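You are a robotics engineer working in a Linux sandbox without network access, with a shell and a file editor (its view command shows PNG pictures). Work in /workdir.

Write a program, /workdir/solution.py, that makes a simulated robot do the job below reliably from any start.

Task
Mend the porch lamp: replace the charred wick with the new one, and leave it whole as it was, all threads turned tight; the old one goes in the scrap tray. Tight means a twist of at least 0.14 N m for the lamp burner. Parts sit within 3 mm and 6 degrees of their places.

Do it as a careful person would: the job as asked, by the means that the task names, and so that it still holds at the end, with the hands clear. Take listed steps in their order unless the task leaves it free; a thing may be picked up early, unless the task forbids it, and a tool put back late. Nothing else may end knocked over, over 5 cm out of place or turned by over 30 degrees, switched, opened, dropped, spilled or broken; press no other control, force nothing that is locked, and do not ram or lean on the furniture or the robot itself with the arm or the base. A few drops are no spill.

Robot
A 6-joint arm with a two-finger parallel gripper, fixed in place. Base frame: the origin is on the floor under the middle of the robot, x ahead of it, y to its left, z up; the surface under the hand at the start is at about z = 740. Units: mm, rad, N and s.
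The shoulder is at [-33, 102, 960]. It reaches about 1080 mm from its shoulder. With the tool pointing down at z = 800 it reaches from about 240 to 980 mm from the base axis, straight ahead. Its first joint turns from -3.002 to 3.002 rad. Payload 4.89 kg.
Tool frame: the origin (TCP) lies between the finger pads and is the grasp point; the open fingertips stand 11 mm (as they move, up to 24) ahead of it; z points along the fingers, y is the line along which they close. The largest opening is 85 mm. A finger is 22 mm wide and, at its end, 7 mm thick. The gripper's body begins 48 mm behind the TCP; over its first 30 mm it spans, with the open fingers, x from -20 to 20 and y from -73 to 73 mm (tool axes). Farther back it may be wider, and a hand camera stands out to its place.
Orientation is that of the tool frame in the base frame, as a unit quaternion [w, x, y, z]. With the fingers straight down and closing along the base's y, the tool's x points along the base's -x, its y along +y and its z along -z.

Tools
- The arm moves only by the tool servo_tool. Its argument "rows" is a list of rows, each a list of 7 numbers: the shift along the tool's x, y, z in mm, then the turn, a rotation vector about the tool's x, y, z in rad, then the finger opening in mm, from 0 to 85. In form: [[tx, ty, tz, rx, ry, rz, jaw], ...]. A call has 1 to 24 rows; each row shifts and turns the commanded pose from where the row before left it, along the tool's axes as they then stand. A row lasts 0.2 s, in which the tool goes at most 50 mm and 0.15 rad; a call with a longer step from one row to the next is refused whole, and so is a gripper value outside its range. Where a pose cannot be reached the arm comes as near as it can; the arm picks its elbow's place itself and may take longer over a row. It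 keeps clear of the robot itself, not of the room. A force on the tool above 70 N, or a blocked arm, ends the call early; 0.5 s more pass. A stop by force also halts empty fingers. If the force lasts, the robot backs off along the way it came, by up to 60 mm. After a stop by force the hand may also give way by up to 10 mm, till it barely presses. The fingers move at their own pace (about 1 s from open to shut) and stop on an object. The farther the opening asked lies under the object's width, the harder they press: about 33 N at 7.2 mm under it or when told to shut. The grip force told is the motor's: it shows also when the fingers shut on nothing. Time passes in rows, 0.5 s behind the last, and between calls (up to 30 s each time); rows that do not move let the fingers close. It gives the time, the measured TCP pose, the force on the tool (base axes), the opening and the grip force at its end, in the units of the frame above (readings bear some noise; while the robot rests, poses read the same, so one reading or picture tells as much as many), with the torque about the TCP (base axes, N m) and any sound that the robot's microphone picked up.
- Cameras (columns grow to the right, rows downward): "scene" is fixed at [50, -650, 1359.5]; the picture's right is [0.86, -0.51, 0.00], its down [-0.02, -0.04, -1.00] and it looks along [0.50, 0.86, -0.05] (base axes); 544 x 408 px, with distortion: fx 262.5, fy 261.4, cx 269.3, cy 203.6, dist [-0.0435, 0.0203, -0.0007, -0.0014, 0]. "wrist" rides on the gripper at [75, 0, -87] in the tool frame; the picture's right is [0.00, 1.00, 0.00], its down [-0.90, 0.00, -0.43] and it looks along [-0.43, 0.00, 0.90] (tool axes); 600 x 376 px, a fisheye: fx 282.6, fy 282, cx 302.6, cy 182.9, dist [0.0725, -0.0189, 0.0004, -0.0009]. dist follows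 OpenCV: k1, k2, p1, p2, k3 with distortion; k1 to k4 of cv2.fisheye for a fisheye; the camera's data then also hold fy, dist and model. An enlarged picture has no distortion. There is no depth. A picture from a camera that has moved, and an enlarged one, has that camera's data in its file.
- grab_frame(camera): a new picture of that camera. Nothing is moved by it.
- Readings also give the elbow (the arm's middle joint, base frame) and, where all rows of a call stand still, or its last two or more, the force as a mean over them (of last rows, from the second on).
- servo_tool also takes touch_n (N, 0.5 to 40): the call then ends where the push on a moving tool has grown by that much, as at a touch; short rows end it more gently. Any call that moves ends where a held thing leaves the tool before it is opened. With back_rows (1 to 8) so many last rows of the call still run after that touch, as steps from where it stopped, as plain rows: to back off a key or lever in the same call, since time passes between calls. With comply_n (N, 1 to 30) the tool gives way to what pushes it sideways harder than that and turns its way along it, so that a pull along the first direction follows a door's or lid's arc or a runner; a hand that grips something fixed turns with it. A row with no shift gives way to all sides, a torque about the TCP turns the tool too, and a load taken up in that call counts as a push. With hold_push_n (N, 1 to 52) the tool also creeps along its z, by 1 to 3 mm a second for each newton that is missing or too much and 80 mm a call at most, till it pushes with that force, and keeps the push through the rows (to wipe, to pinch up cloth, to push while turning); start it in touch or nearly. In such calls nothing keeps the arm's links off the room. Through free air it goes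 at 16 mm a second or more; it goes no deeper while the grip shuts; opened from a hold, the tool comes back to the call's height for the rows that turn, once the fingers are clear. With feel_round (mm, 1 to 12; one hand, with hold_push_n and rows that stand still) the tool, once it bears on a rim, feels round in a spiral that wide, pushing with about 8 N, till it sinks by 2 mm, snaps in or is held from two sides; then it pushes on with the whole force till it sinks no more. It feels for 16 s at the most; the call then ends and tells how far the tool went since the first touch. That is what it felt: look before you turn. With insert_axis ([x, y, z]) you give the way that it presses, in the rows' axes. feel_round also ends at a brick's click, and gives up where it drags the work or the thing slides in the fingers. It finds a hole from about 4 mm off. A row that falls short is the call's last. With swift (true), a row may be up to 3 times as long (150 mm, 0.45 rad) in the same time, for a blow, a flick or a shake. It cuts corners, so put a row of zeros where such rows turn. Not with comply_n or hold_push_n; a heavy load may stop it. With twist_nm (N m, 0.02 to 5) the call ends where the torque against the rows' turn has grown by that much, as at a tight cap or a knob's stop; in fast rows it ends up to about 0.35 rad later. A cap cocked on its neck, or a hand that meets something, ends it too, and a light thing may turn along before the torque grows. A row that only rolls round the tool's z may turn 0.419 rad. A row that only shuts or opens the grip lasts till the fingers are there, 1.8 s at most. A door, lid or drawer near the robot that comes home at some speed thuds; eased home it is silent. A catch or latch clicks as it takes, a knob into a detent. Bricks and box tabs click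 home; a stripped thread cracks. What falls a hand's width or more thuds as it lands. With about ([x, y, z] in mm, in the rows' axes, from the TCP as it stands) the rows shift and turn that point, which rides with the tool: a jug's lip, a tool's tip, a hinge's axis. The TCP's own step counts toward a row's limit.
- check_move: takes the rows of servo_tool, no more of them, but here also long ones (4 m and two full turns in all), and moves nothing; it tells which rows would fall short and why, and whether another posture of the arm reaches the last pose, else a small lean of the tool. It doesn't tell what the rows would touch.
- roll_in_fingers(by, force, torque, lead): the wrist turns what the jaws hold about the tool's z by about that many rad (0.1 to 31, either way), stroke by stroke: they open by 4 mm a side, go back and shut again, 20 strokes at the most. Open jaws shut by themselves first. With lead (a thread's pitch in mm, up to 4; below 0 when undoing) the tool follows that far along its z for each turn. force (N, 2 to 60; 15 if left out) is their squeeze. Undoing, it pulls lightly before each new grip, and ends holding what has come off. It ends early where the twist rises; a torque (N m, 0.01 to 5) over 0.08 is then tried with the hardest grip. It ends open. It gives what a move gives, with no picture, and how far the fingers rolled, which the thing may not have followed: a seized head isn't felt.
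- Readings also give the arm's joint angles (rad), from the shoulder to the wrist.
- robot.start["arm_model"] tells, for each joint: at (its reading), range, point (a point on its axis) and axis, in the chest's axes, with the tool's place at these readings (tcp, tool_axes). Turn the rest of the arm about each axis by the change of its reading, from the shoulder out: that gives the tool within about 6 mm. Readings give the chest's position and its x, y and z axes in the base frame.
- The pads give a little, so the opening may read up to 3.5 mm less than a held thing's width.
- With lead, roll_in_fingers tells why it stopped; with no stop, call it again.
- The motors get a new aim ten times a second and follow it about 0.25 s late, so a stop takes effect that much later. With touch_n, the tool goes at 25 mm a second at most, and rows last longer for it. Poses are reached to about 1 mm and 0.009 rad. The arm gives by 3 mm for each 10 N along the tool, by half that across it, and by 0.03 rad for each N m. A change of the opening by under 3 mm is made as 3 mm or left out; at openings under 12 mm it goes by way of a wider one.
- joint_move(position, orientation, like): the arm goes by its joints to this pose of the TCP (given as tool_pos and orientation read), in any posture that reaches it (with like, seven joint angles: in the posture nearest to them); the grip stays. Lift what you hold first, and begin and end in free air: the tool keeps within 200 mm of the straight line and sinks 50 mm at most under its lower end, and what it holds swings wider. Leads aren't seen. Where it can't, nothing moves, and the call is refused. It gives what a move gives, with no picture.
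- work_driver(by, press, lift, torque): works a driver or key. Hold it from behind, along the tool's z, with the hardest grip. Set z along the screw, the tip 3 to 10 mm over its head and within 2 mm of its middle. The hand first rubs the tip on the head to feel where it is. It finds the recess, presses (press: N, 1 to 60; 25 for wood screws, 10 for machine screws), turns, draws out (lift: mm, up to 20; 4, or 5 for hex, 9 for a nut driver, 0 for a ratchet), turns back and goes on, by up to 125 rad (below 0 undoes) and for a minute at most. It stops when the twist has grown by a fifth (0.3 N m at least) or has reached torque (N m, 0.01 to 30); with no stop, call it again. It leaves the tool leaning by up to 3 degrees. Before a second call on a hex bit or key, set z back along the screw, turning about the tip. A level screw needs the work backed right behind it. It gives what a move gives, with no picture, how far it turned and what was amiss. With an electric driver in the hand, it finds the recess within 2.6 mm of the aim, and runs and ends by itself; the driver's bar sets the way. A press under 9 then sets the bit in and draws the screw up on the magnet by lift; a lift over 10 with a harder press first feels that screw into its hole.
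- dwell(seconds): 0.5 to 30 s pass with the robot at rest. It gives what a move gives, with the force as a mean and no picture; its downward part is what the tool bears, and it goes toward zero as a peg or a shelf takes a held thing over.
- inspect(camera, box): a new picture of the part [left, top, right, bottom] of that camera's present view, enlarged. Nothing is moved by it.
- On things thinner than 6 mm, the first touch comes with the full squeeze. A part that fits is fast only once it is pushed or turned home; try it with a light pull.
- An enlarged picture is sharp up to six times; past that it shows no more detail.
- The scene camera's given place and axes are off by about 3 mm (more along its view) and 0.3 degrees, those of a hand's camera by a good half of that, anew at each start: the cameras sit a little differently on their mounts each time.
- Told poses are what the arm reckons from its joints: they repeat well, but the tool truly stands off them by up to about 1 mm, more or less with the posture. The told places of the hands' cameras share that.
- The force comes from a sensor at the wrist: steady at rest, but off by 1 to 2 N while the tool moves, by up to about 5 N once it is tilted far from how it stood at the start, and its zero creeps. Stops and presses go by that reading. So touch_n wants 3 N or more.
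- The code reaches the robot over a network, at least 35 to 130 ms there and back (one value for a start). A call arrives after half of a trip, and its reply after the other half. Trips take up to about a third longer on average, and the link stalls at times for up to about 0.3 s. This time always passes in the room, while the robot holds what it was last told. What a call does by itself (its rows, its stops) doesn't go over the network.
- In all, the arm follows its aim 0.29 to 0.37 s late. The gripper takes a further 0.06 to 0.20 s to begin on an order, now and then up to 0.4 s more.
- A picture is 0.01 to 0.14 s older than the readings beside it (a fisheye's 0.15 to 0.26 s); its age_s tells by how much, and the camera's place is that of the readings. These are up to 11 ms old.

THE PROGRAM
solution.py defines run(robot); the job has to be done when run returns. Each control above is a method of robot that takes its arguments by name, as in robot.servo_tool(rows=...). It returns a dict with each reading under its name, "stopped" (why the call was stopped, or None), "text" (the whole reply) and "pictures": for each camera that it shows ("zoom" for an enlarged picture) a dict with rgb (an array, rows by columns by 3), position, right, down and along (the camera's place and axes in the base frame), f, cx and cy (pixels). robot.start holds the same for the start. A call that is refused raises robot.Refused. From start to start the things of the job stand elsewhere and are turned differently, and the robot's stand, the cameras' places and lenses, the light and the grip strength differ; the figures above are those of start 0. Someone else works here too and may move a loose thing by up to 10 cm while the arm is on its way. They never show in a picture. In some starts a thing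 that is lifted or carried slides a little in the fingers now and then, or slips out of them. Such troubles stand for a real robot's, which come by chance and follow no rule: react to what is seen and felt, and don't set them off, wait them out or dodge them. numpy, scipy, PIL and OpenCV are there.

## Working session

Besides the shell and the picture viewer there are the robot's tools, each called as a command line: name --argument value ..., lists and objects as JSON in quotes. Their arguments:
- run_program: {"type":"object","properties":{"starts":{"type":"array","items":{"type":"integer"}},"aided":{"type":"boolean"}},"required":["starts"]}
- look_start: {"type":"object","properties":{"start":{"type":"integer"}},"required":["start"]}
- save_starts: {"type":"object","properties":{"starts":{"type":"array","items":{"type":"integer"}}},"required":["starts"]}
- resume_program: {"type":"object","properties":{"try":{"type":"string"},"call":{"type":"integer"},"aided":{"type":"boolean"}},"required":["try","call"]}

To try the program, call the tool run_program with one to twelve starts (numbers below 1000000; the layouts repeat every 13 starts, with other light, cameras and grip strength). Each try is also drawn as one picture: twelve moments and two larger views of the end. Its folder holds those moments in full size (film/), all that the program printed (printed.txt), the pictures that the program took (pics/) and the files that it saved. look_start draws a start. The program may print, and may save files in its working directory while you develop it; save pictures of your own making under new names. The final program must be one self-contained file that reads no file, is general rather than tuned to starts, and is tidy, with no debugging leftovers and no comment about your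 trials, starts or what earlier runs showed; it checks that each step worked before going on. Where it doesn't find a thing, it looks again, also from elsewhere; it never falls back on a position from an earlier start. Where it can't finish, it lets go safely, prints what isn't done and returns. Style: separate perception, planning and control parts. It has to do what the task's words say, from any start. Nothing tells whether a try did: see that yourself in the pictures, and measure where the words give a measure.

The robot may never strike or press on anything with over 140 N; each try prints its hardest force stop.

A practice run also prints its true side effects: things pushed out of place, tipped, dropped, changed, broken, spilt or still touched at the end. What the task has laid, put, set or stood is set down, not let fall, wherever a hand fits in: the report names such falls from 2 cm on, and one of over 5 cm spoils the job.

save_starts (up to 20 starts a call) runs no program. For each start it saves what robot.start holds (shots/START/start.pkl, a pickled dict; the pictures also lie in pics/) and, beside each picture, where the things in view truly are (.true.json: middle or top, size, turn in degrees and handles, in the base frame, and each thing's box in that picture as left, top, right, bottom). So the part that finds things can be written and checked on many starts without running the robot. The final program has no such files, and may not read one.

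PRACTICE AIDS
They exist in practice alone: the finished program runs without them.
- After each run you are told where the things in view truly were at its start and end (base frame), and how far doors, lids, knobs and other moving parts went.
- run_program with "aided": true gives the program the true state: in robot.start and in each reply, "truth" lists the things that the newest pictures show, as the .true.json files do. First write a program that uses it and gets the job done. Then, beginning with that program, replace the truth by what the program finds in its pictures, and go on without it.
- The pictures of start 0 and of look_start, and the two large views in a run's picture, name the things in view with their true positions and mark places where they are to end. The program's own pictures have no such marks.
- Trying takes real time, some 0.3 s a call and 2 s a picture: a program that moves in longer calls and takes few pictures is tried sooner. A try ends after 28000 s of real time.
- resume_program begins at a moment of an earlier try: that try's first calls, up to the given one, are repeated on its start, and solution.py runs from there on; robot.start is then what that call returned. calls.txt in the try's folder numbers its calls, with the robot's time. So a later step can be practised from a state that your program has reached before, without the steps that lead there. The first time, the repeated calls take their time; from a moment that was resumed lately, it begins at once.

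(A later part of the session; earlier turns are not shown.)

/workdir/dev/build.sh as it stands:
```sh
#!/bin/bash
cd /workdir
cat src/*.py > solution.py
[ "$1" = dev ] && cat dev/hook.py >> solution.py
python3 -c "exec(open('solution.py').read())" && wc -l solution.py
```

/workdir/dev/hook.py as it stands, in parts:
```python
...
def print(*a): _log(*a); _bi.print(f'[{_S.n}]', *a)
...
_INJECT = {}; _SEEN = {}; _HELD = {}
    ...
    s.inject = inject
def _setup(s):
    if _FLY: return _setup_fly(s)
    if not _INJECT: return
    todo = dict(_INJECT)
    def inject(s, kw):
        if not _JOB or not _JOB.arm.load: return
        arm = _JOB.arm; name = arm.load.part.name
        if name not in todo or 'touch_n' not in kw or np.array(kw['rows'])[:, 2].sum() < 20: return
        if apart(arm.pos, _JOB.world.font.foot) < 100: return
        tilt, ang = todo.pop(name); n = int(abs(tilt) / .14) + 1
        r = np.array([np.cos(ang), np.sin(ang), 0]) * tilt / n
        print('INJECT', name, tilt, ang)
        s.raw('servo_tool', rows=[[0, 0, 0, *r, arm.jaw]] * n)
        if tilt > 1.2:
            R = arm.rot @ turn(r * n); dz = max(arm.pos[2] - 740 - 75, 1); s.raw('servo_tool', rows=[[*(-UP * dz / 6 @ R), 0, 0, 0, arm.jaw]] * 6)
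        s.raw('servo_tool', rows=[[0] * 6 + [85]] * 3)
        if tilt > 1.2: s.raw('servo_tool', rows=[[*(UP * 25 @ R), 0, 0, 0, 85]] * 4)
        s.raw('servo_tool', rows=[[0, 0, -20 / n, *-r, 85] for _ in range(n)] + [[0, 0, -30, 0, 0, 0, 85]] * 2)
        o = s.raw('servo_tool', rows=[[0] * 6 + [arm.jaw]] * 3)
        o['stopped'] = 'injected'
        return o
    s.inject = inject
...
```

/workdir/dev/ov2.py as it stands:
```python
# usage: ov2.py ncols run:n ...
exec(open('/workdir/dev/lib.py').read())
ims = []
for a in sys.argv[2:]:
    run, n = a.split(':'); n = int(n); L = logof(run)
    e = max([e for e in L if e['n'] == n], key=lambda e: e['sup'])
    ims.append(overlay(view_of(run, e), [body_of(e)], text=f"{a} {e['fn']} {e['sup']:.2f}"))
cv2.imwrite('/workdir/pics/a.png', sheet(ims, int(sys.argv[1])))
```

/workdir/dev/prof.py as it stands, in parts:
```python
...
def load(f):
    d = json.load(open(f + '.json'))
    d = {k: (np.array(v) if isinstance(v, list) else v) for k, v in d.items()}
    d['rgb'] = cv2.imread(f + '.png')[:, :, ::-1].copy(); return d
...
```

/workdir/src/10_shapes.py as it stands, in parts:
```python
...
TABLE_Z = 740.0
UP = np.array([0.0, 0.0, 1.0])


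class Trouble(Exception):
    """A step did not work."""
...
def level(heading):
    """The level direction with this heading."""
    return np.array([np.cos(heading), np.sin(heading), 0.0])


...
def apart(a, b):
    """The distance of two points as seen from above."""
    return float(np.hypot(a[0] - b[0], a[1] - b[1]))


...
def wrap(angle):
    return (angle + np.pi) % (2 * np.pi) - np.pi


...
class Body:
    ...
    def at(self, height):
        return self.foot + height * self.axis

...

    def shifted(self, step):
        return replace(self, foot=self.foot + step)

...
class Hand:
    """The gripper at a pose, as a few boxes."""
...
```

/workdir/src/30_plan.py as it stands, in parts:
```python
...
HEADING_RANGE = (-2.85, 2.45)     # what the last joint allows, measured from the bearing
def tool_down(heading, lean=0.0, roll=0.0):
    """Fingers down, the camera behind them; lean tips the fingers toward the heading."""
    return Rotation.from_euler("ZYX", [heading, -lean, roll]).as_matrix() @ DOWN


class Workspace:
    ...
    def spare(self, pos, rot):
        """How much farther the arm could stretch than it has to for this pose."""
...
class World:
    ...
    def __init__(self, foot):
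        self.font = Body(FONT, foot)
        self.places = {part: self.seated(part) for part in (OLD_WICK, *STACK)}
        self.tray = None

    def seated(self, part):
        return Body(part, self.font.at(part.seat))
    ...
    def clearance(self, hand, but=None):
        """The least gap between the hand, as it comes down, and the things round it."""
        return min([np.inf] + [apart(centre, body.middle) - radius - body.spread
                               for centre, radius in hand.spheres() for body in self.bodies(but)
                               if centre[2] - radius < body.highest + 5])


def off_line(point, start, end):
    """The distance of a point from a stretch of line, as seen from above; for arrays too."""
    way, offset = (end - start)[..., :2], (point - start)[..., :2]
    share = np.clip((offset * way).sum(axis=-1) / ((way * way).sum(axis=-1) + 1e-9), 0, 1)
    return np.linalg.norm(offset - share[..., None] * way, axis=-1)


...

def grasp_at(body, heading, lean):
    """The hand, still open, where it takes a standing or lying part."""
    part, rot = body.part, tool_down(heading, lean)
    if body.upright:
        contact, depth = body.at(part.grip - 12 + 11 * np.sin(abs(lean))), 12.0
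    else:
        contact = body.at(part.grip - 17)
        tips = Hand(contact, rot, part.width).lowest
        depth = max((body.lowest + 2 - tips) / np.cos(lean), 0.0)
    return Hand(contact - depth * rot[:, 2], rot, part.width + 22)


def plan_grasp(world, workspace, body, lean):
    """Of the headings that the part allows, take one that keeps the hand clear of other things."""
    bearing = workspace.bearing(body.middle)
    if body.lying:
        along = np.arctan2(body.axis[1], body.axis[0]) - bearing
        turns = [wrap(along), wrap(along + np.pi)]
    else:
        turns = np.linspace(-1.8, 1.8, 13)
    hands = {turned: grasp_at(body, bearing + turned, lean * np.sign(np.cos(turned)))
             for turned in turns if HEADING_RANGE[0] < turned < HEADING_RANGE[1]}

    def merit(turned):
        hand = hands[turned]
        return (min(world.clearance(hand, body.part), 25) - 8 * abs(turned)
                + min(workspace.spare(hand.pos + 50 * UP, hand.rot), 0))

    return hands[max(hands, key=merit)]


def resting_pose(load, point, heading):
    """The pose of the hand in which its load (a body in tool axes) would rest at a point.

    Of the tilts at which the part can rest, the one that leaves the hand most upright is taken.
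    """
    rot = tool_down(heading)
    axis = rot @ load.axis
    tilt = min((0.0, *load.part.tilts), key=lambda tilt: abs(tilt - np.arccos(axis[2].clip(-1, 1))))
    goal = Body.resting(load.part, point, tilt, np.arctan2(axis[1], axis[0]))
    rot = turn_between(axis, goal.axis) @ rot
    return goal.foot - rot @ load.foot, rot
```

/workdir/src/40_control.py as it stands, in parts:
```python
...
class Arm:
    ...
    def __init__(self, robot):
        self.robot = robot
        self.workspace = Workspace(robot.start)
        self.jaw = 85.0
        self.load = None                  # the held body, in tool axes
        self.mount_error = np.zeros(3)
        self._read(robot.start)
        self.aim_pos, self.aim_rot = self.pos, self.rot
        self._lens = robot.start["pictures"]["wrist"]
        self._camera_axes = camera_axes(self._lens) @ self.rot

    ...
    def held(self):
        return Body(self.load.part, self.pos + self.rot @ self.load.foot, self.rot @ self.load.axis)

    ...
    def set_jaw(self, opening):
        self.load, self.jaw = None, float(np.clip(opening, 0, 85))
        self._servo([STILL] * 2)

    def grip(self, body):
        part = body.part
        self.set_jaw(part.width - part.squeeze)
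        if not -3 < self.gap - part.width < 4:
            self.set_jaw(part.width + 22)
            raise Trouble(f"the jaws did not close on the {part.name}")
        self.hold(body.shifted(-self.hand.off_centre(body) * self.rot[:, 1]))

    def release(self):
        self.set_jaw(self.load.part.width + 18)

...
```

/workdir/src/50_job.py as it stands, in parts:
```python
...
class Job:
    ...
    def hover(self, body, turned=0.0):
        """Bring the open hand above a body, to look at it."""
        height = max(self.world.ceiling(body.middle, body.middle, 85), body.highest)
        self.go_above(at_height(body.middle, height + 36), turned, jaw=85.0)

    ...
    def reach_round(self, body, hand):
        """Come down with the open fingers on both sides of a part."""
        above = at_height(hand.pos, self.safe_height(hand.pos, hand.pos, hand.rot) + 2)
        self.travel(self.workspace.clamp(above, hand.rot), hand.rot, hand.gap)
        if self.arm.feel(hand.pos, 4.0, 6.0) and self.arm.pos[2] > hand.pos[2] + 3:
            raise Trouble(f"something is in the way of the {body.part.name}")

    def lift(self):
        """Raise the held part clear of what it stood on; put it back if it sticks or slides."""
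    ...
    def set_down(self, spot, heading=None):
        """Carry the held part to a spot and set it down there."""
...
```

View /workdir/pics/c.png

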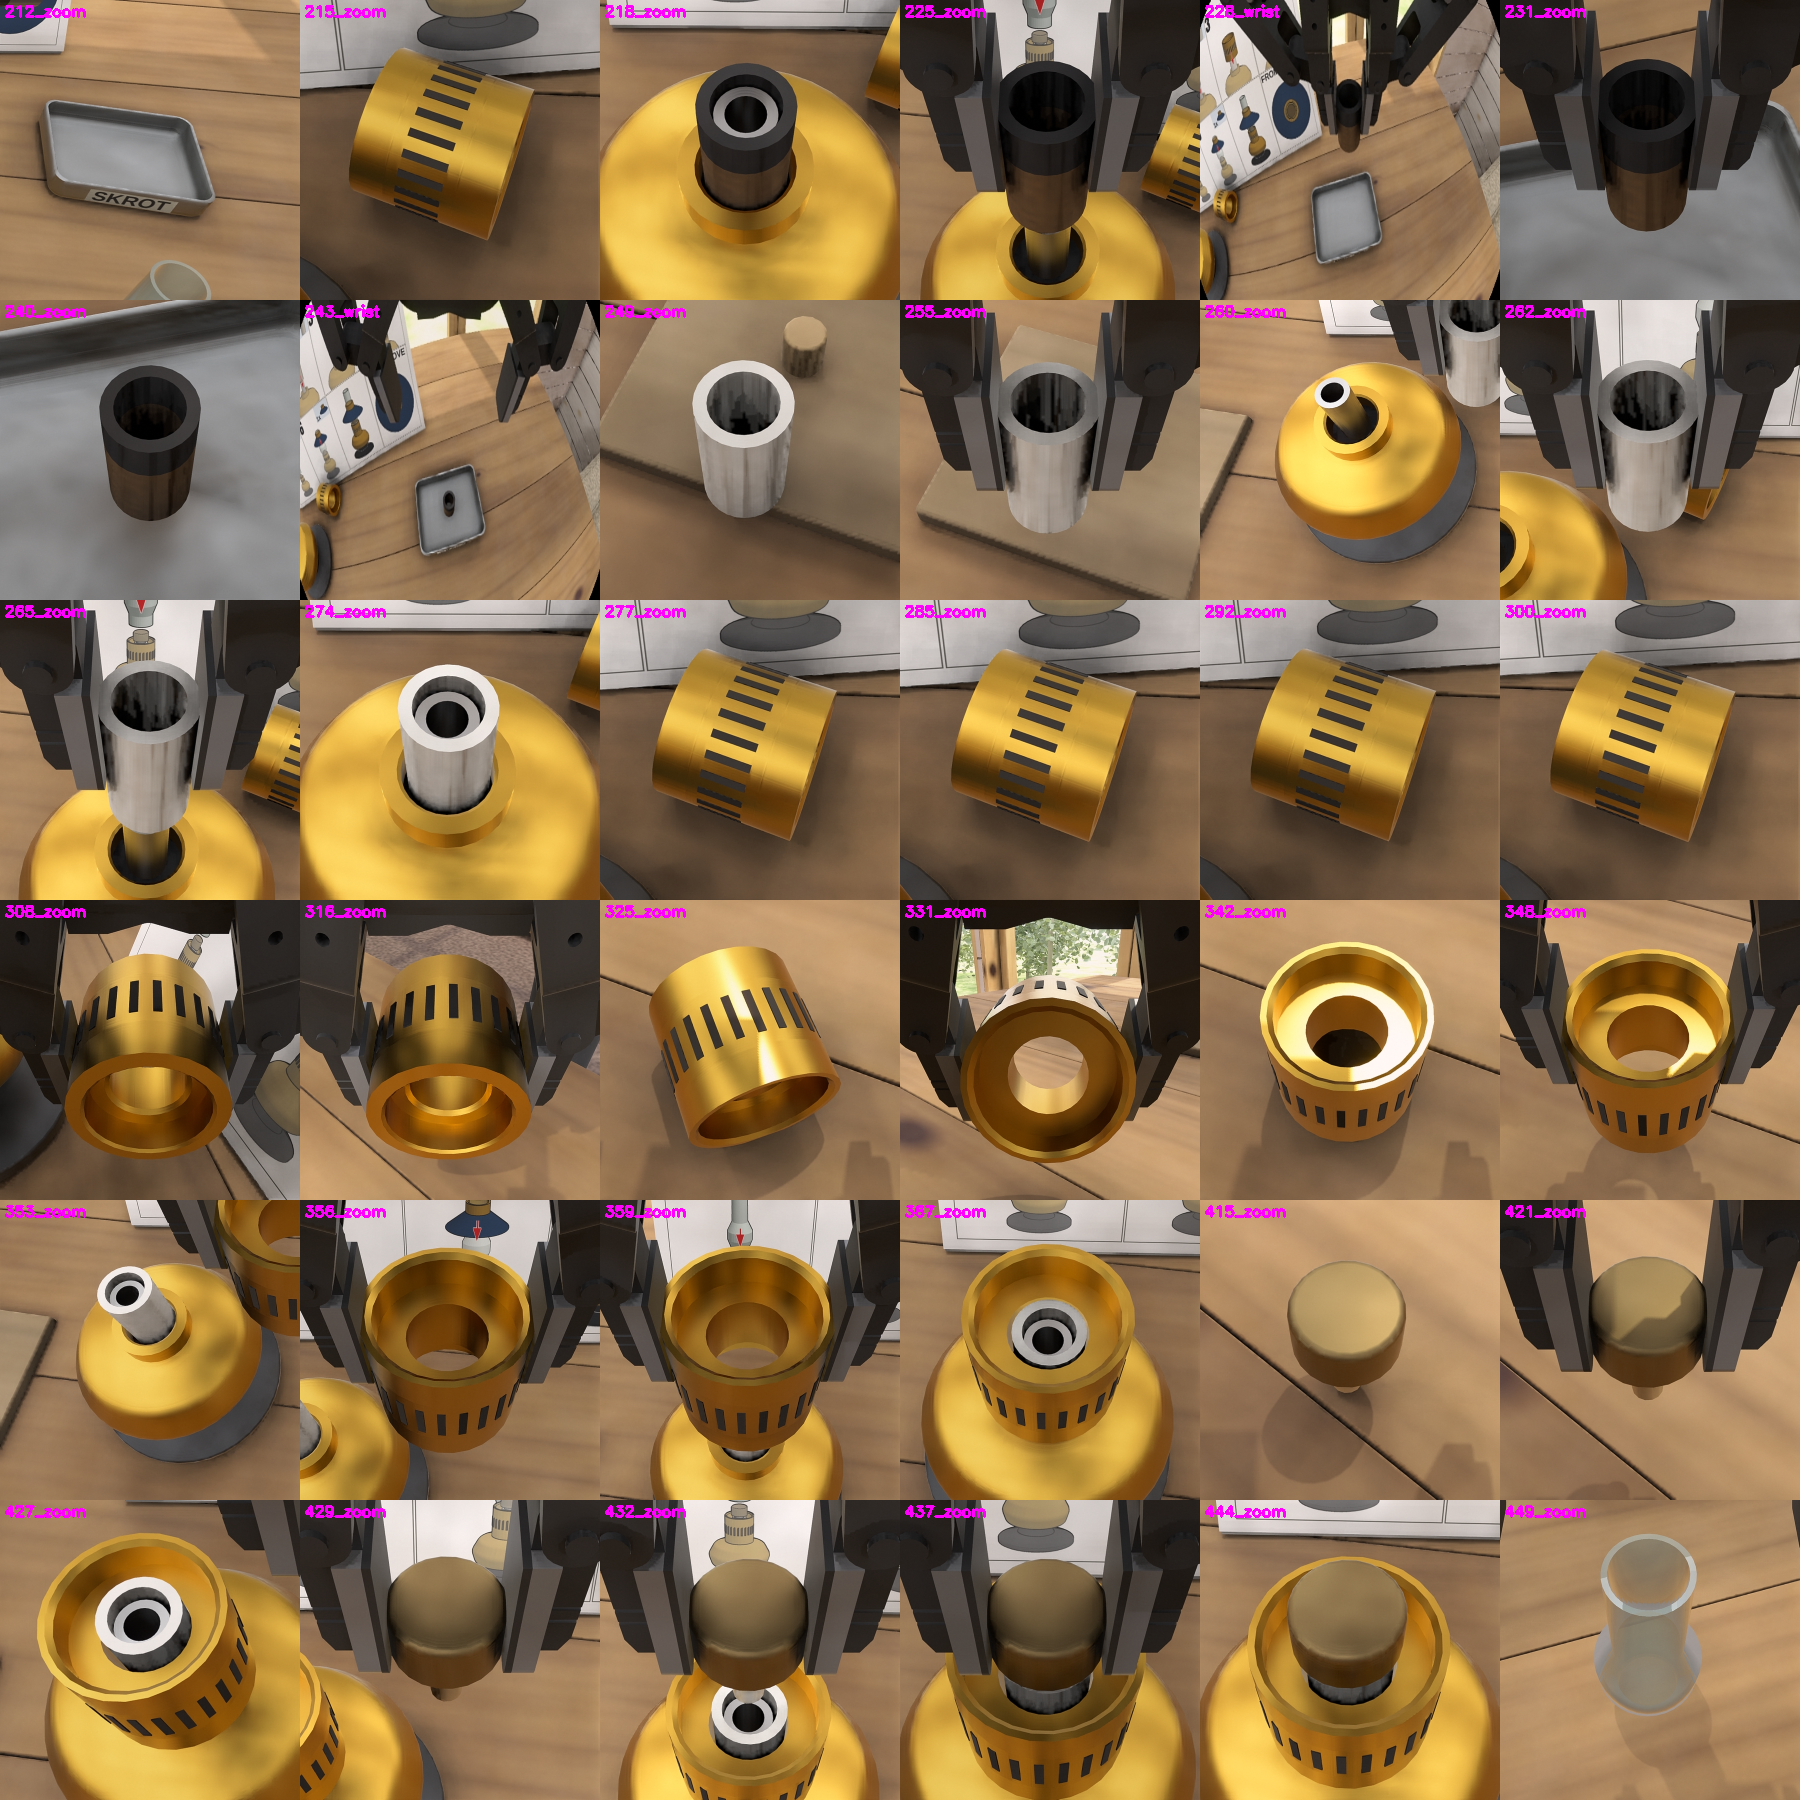

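```bash
cd /workdir && cp -r src dev/src_033 && python3 - <<'EOF'
def sub(p, old, new):
    s=open(p).read(); assert old in s, (p, old); open(p,'w').write(s.replace(old,new))
sub('src/10_shapes.py','''    def shifted(self, step):
''','''    def endwise(self, closing):
        """Would pads that close along this direction meet its ends?"""
        return abs(self.axis @ closing) > 0.7

    def width(self, closing):
        """The opening at which such pads hold it."""
        return self.part.height - 2 if self.endwise(closing) else self.part.width

    def shifted(self, step):
''')
sub('src/30_plan.py','''        self.tray = None
''','''        self.tray = None
        self.blocked = []    # grasps on the way to which the hand met something
''')
sub('src/30_plan.py','''

def off_line(''','''
    def misgiving(self, hand):
        """How much a grasp is like those that were blocked."""
        cosines = [np.diag(hand.rot.T @ other.rot) for other in self.blocked
                   if np.linalg.norm(hand.pos - other.pos) < 25]
        return sum(camera_side + 4 * closing ** 2 for camera_side, closing, _ in cosines)


def off_line(''')
s=open('src/30_plan.py').read()
old=s[s.index('def grasp_at('):s.index('def resting_pose(')]
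new='''def grasp_at(body, heading, lean):
    """The hand, still open, where it takes a standing or lying part."""
    part, rot = body.part, tool_down(heading, lean)
    width = body.width(rot[:, 1])
    if body.upright:
        contact, depth = body.at(part.grip - 12 + 11 * np.sin(abs(lean))), 12.0
    else:
        contact, deepest = body.at(part.grip - 17), body.lowest + 2
        if body.endwise(rot[:, 1]):
            contact, deepest = body.middle, max(deepest, body.highest - 30)
        depth = max((deepest - Hand(contact, rot, width).lowest) / np.cos(lean), 0.0)
    return Hand(contact - depth * rot[:, 2], rot, width + 22)


def plan_grasp(world, workspace, body, lean):
    """Of the headings that the part allows, take one that keeps the hand clear of other things.

    A lying part is taken by its sides or, where there is no room for that, by its ends.
    """
    bearing = workspace.bearing(body.middle)
    if body.lying:
        along = np.arctan2(body.axis[1], body.axis[0]) - bearing
        turns = wrap(along + np.arange(4) * np.pi / 2)
    else:
        turns = np.linspace(-1.8, 1.8, 13)
    hands = {turned: grasp_at(body, bearing + turned, lean * np.sign(np.cos(turned)))
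             for turned in turns if HEADING_RANGE[0] < turned < HEADING_RANGE[1]}

    def merit(turned):
        hand = hands[turned]
        return (min(world.clearance(hand, body.part), 25) - 8 * abs(turned)
                + min(workspace.spare(hand.pos + 50 * UP, hand.rot), 0)
                - 18 * body.endwise(hand.rot[:, 1]) - 10 * world.misgiving(hand))

    return hands[max((turned for turned in hands if hands[turned].gap <= MAX_OPENING), key=merit)]


'''
open('src/30_plan.py','w').write(s.replace(old,new))
sub('src/10_shapes.py','''UP = np.array([0.0, 0.0, 1.0])
''','''MAX_OPENING = 85.0
UP = np.array([0.0, 0.0, 1.0])
''')
sub('src/40_control.py','self.jaw = 85.0','self.jaw = MAX_OPENING')
sub('src/40_control.py','np.clip(opening, 0, 85)','np.clip(opening, 0, MAX_OPENING)')
sub('src/50_job.py','jaw=85.0','jaw=MAX_OPENING')
sub('src/40_control.py','''        part = body.part
        self.set_jaw(part.width - part.squeeze)
        if not -3 < self.gap - part.width < 4:
            self.set_jaw(part.width + 22)
''','''        part, width = body.part, body.width(self.rot[:, 1])
        self.set_jaw(width - part.squeeze)
        if not -3 < self.gap - width < 4:
            self.set_jaw(width + 22)
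''')
sub('src/40_control.py','self.set_jaw(self.load.part.width + 18)','self.set_jaw(self.held.width(self.rot[:, 1]) + 18)')
sub('src/50_job.py','''            raise Trouble(f"something is in the way of the {body.part.name}")
''','''            self.world.blocked.append(hand)
            raise Trouble(f"something is in the way of the {body.part.name}")
''')
p='dev/hook.py'; s=open(p).read()
s=s.replace('''def _setup(s):
''','''_NEAR = {}
_turn_over = Job.turn_over
def _turn_over2(self, body):
    if body.part.name not in _NEAR or not body.lying: return _turn_over(self, body)
    d, side = _NEAR.pop(body.part.name); ws = self.workspace; print('NEAR', body.part.name, d)
    bearing = ws.bearing(body.middle); along = np.arctan2(body.axis[1], body.axis[0]) - bearing
    t = min((wrap(along + np.pi / 2), wrap(along - np.pi / 2)), key=abs)
    self.reach_round(body, grasp_at(body, bearing + t, 0.0)); self.arm.grip(body); self.lift()
    h = ws.bearing(self.world.font.foot) + side
    self.set_down(self.world.font.foot - d * level(h), h)
Job.turn_over = _turn_over2
_plan = plan_grasp
def plan_grasp(world, ws, body, lean):
    h = _plan(world, ws, body, lean)
    if body.lying: print('GRASP', body.part.name, 'endwise' if body.endwise(h.rot[:, 1]) else 'sidewise', 'clear %.0f' % world.clearance(h, body.part), 'from lamp %.0f' % apart(body.middle, world.font.foot))
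    return h
def _setup(s):
''')
open(p,'w').write(s)
EOF
sh dev/build.sh dev && cat >> solution.py <<'EOF'
_INJECT.update({'burner': (1.5, 1.57), 'flame spreader': (1.5, 1.57)})
_NEAR.update({'burner': (95, .4), 'flame spreader': (88, -.4), 'new wick': (85, 0.)})
EOF
```

```text
1719 solution.py
```

run_program --starts '[260,264,272]' --aided true

```text
start 260: the program ran to its end; ended at 941 s after 542 calls; force stops 0; side effects: none; picture: runs/034_start260/film.png
truly, at the start (base frame, mm): lamp font middle [437.0, 567.0, 798.0], turned 22.0 degrees; new wick middle [407.0, 835.0, 751.0], turned 136.0 degrees; glass chimney middle [437.0, 567.0, 920.0], turned 22.0 degrees; enamel shade middle [437.0, 567.0, 916.0], turned 22.0 degrees; lamp burner middle [437.0, 567.0, 841.0], turned 22.0 degrees; scrap tray inside top [726.0, 400.0, 744.0], turned -50.0 degrees
truly, at the end (base frame, mm): lamp font middle [437.0, 567.0, 798.0], turned 22.0 degrees; flame spreader middle [437.0, 567.0, 858.0], turned 63.0 degrees; glass chimney middle [438.0, 568.0, 920.0], turned 21.0 degrees; enamel shade middle [438.0, 568.0, 916.0], turned 24.0 degrees; lamp burner middle [437.0, 567.0, 841.0], turned -23.0 degrees; charred wick middle [728.0, 399.0, 765.0], turned -4.0 degrees; scrap tray inside top [726.0, 400.0, 744.0], turned -50.0 degrees
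[84] LOST at [775.4, 168.5, 925.4] foot 873.4478039629219 dz [ -37. -510.   -2.]
[84] HEARD heard: thud
[85] Setback: the flame spreader slipped out of the fingers.
[174] INJECT burner 1.5 1.57
[181] Setback: the burner slipped out of the fingers.
[222] NEAR new wick 85
[224] Setback: something is in the way of the new wick.
[228] GRASP new wick sidewise clear 134 from lamp 269
[361] NEAR flame spreader 88
[365] Setback: the jaws did not close on the flame spreader.
[369] GRASP flame spreader sidewise clear 295 from lamp 668
[379] INJECT flame spreader 1.5 1.57
[386] Setback: the flame spreader slipped out of the fingers.
[542] The lamp is mended.

start 264: the program ran to its end; ended at 1047 s after 605 calls; force stops 0; side effects: none; picture: runs/034_start264/film.png
truly, at the start (base frame, mm): lamp font middle [648.0, 569.0, 798.0], turned -60.0 degrees; new wick middle [418.0, 814.0, 751.0], turned 147.0 degrees; glass chimney middle [648.0, 569.0, 920.0], turned -60.0 degrees; enamel shade middle [648.0, 569.0, 916.0], turned -60.0 degrees; lamp burner middle [648.0, 569.0, 841.0], turned -60.0 degrees; scrap tray inside top [800.0, 381.0, 744.0], turned -47.0 degrees
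truly, at the end (base frame, mm): lamp font middle [648.0, 568.0, 798.0], turned -60.0 degrees; flame spreader middle [648.0, 569.0, 858.0], turned 56.0 degrees; glass chimney middle [649.0, 569.0, 920.0], turned -60.0 degrees; enamel shade middle [649.0, 569.0, 916.0], turned -59.0 degrees; lamp burner middle [648.0, 568.0, 841.0], turned -84.0 degrees; charred wick middle [803.0, 382.0, 765.0], turned -76.0 degrees; scrap tray inside top [800.0, 381.0, 744.0], turned -47.0 degrees
[87] INJECT flame spreader 1.5 1.57
[94] Setback: the flame spreader slipped out of the fingers.
[181] INJECT burner 1.5 1.57
[188] Setback: the burner slipped out of the fingers.
[233] NEAR new wick 85
[235] Setback: something is in the way of the new wick.
[239] GRASP new wick sidewise clear 193 from lamp 336
[303] NEAR burner 95
[323] GRASP burner endwise clear -15 from lamp 95
[463] NEAR flame spreader 88
[469] SLIDE? flame spreader tool [-0.28 20.04 12.98] moved [-0.1  -0.09  1.51] swing 0.043 sup 0.68
[474] SLIDE? flame spreader tool [ 0.27 20.45 12.48] moved [ 0.55  0.41 -0.69] swing 0.020 sup 0.69
[484] GRASP flame spreader endwise clear -25 from lamp 99
[491] SLIDE? flame spreader tool [ 0.35 20.34 11.21] moved [ 0.43 -0.   -0.22] swing 0.014 sup 0.67
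[605] The lamp is mended.

start 272: the program ran to its end; ended at 874 s after 500 calls; force stops 0; side effects: none; picture: runs/034_start272/film.png
truly, at the start (base frame, mm): lamp font middle [595.0, 608.0, 798.0], turned -70.0 degrees; new wick middle [266.0, 759.0, 751.0], turned -40.0 degrees; glass chimney middle [595.0, 608.0, 920.0], turned -70.0 degrees; enamel shade middle [595.0, 608.0, 916.0], turned -70.0 degrees; lamp burner middle [595.0, 608.0, 841.0], turned -70.0 degrees; scrap tray inside top [730.0, 409.0, 744.0], turned -34.0 degrees
truly, at the end (base frame, mm): lamp font middle [595.0, 608.0, 798.0], turned -70.0 degrees; flame spreader middle [595.0, 607.0, 858.0], turned -170.0 degrees; glass chimney middle [595.0, 608.0, 920.0], turned -69.0 degrees; enamel shade middle [595.0, 608.0, 916.0], turned -70.0 degrees; lamp burner middle [595.0, 608.0, 841.0], turned -80.0 degrees; charred wick middle [734.0, 410.0, 765.0], turned -87.0 degrees; scrap tray inside top [730.0, 409.0, 744.0], turned -34.0 degrees
[91] INJECT flame spreader 1.5 1.57
[98] Setback: the flame spreader slipped out of the fingers.
[163] INJECT burner 1.5 1.57
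[170] Setback: the burner slipped out of the fingers.
[205] NEAR new wick 85
[225] GRASP new wick endwise clear -25 from lamp 85
[358] NEAR flame spreader 88
[380] GRASP flame spreader endwise clear -11 from lamp 99
[387] SLIDE? flame spreader tool [ 0.63 20.42 10.16] moved [ 0.43  0.86 -0.28] swing 0.011 sup 0.64
[500] The lamp is mended.
```

```bash
cd /workdir; awk '/^ +361 /,/^ +366 /' runs/034_start260/log.txt | cut -c1-190; awk '/^ +222 /,/^ +224 /' runs/034_start260/log.txt | cut -c1-190; python3 dev/ov2.py 4 034_start260:222 034_start264:233 034_start264:323 034_start272:380
```

```text
   361 inspect [240, 130, 369, 260]
  * find_upright flame spreader mid [864.22  75.35 764.01] foot_z 744.0 ax [-0.0, 0.0, 1.0] sup 0.23 view 1.00 (0.1s)  TRUE [880.0, 72.0, 751.0] yaw 23.0 tilt 69
  * find_fallen flame spreader mid [880.74  71.9  750.29] foot_z 743.1 ax [-0.696, 0.622, 0.357] sup 0.89 view 1.00 (0.5s)  TRUE [880.0, 72.0, 751.0] yaw 23.0 tilt 69
NEAR flame spreader 88
   362 t640 n7 d[-0.   0.2 13. ] r-0.75 j60  -> [880.6, 72.0, 792.6] F[0.3, -0.1, 1.4] Mz0.01 g60.5/0.1 
   363 t643 n8 d[ 0.  -0.  28.5] r-0.00 j60 {'touch_n': 6.0} -> [880.9, 72.2, 764.1] F[0.6, 0.3, 0.8] Mz0.01 g60.5/0.1 
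   364 t644 n2 d[0. 0. 0.] r0.00 j28  -> [881.0, 72.2, 764.2] F[0.5, 0.08, 0.97] Mz0.01 g42.3/27.9 
   365 t646 n2 d[0. 0. 0.] r0.00 j60  -> [881.0, 72.2, 764.3] F[0.46, 0.15, 0.77] Mz0.01 g59.5/0.0 
Setback: the jaws did not close on the flame spreader.
# put_on flame spreader
   366 t647 n3 d[ -0.   -0.  -34.6] r0.00 j60  -> [881.2, 71.9, 798.5] F[0.5, 0.7, 1.2] Mz0.0 g59.5/0.1 
   222 inspect [240, 134, 371, 265]
  * find_upright new wick mid [404.26 821.43 769.9 ] foot_z 749.0 ax [0.001, -0.001, 1.0] sup 0.20 view 1.00 (0.1s)  TRUE [407.0, 835.0, 751.0] yaw 136.0 tilt 90
  * find_fallen new wick mid [406.82 834.44 751.01] foot_z 751.0 ax [0.697, 0.717, 0.002] sup 0.92 view 1.00 (0.3s)  TRUE [407.0, 835.0, 751.0] yaw 136.0 tilt 90
  * foot_first [0.7  0.72 0.  ]
NEAR new wick 85
   223 t374 n11 d[-2.2 -0.7 13. ] r-1.19 j62  -> [406.7, 833.8, 793.3] F[-0.4, 0.8, 0.2] Mz0.01 g61.9/0.0 
   224 t376 n8 d[-0.1 -0.2 29. ] r0.00 j62 {'touch_n': 6.0} -> [406.8, 833.6, 768.0] F[0.0, 1.5, 1.9] Mz0.02 g61.9/0.4 stopped in row 8: the force on the tool changed by as much a
```

View /workdir/pics/a.png

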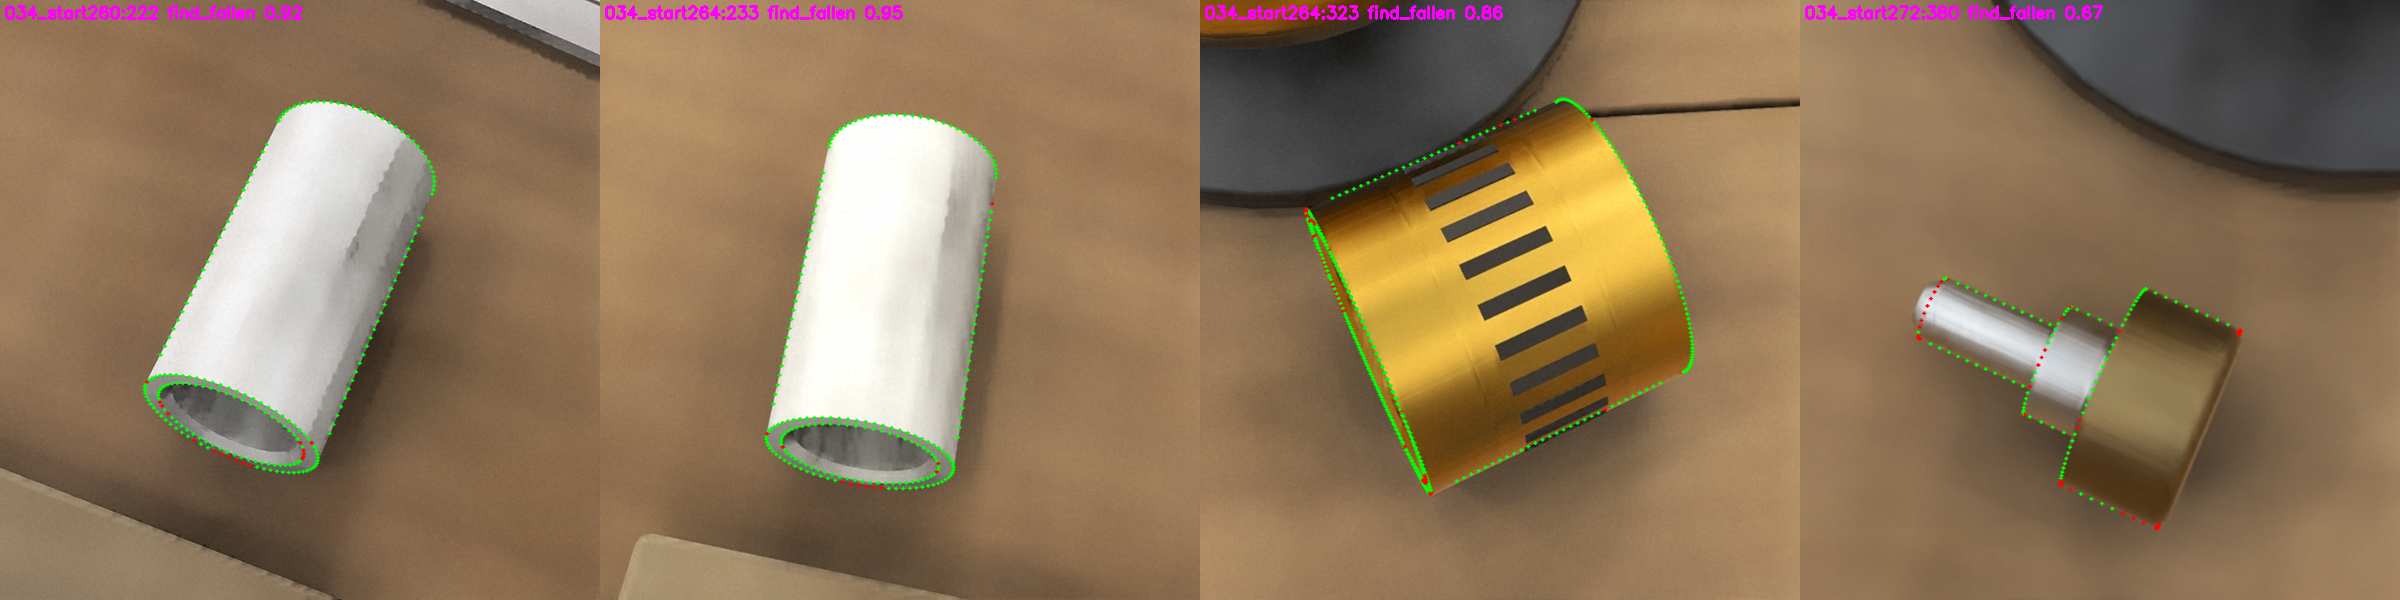

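```bash
cd /workdir && ls dev src && cat dev/build.sh && wc -l src/*.py && grep -n "endwise\|def width" -n src/*.py
```

```text
dev:
base.py
build.sh
cat.py
core0.py
final_candidate.py
geo.py
hook.py
lib.py
ov.py
ov2.py
prof.py
solution_prev.py
src_033
src_bak1
t1.py
t10.py
t11.py
t12.py
t13.py
t14.py
t15.py
t16.py
t17.py
t18.py
t19.py
t2.py
t3.py
t4.py
t5.py
t6.py
t7.py
t8.py
t9.py
v1.py

src:
10_shapes.py
20_percept.py
25_survey.py
30_plan.py
40_control.py
50_job.py
#!/bin/bash
cd /workdir
cat src/*.py > solution.py
[ "$1" = dev ] && cat dev/hook.py >> solution.py
python3 -c "exec(open('solution.py').read())" && wc -l solution.py
  319 src/10_shapes.py
  230 src/20_percept.py
  163 src/25_survey.py
  236 src/30_plan.py
  165 src/40_control.py
  472 src/50_job.py
 1585 total
src/10_shapes.py:200:    def endwise(self, closing):
src/10_shapes.py:204:    def width(self, closing):
src/10_shapes.py:206:        return self.part.height - 2 if self.endwise(closing) else self.part.width
src/30_plan.py:197:        if body.endwise(rot[:, 1]):
src/30_plan.py:221:                - 18 * body.endwise(hand.rot[:, 1]) - 10 * world.misgiving(hand))
```

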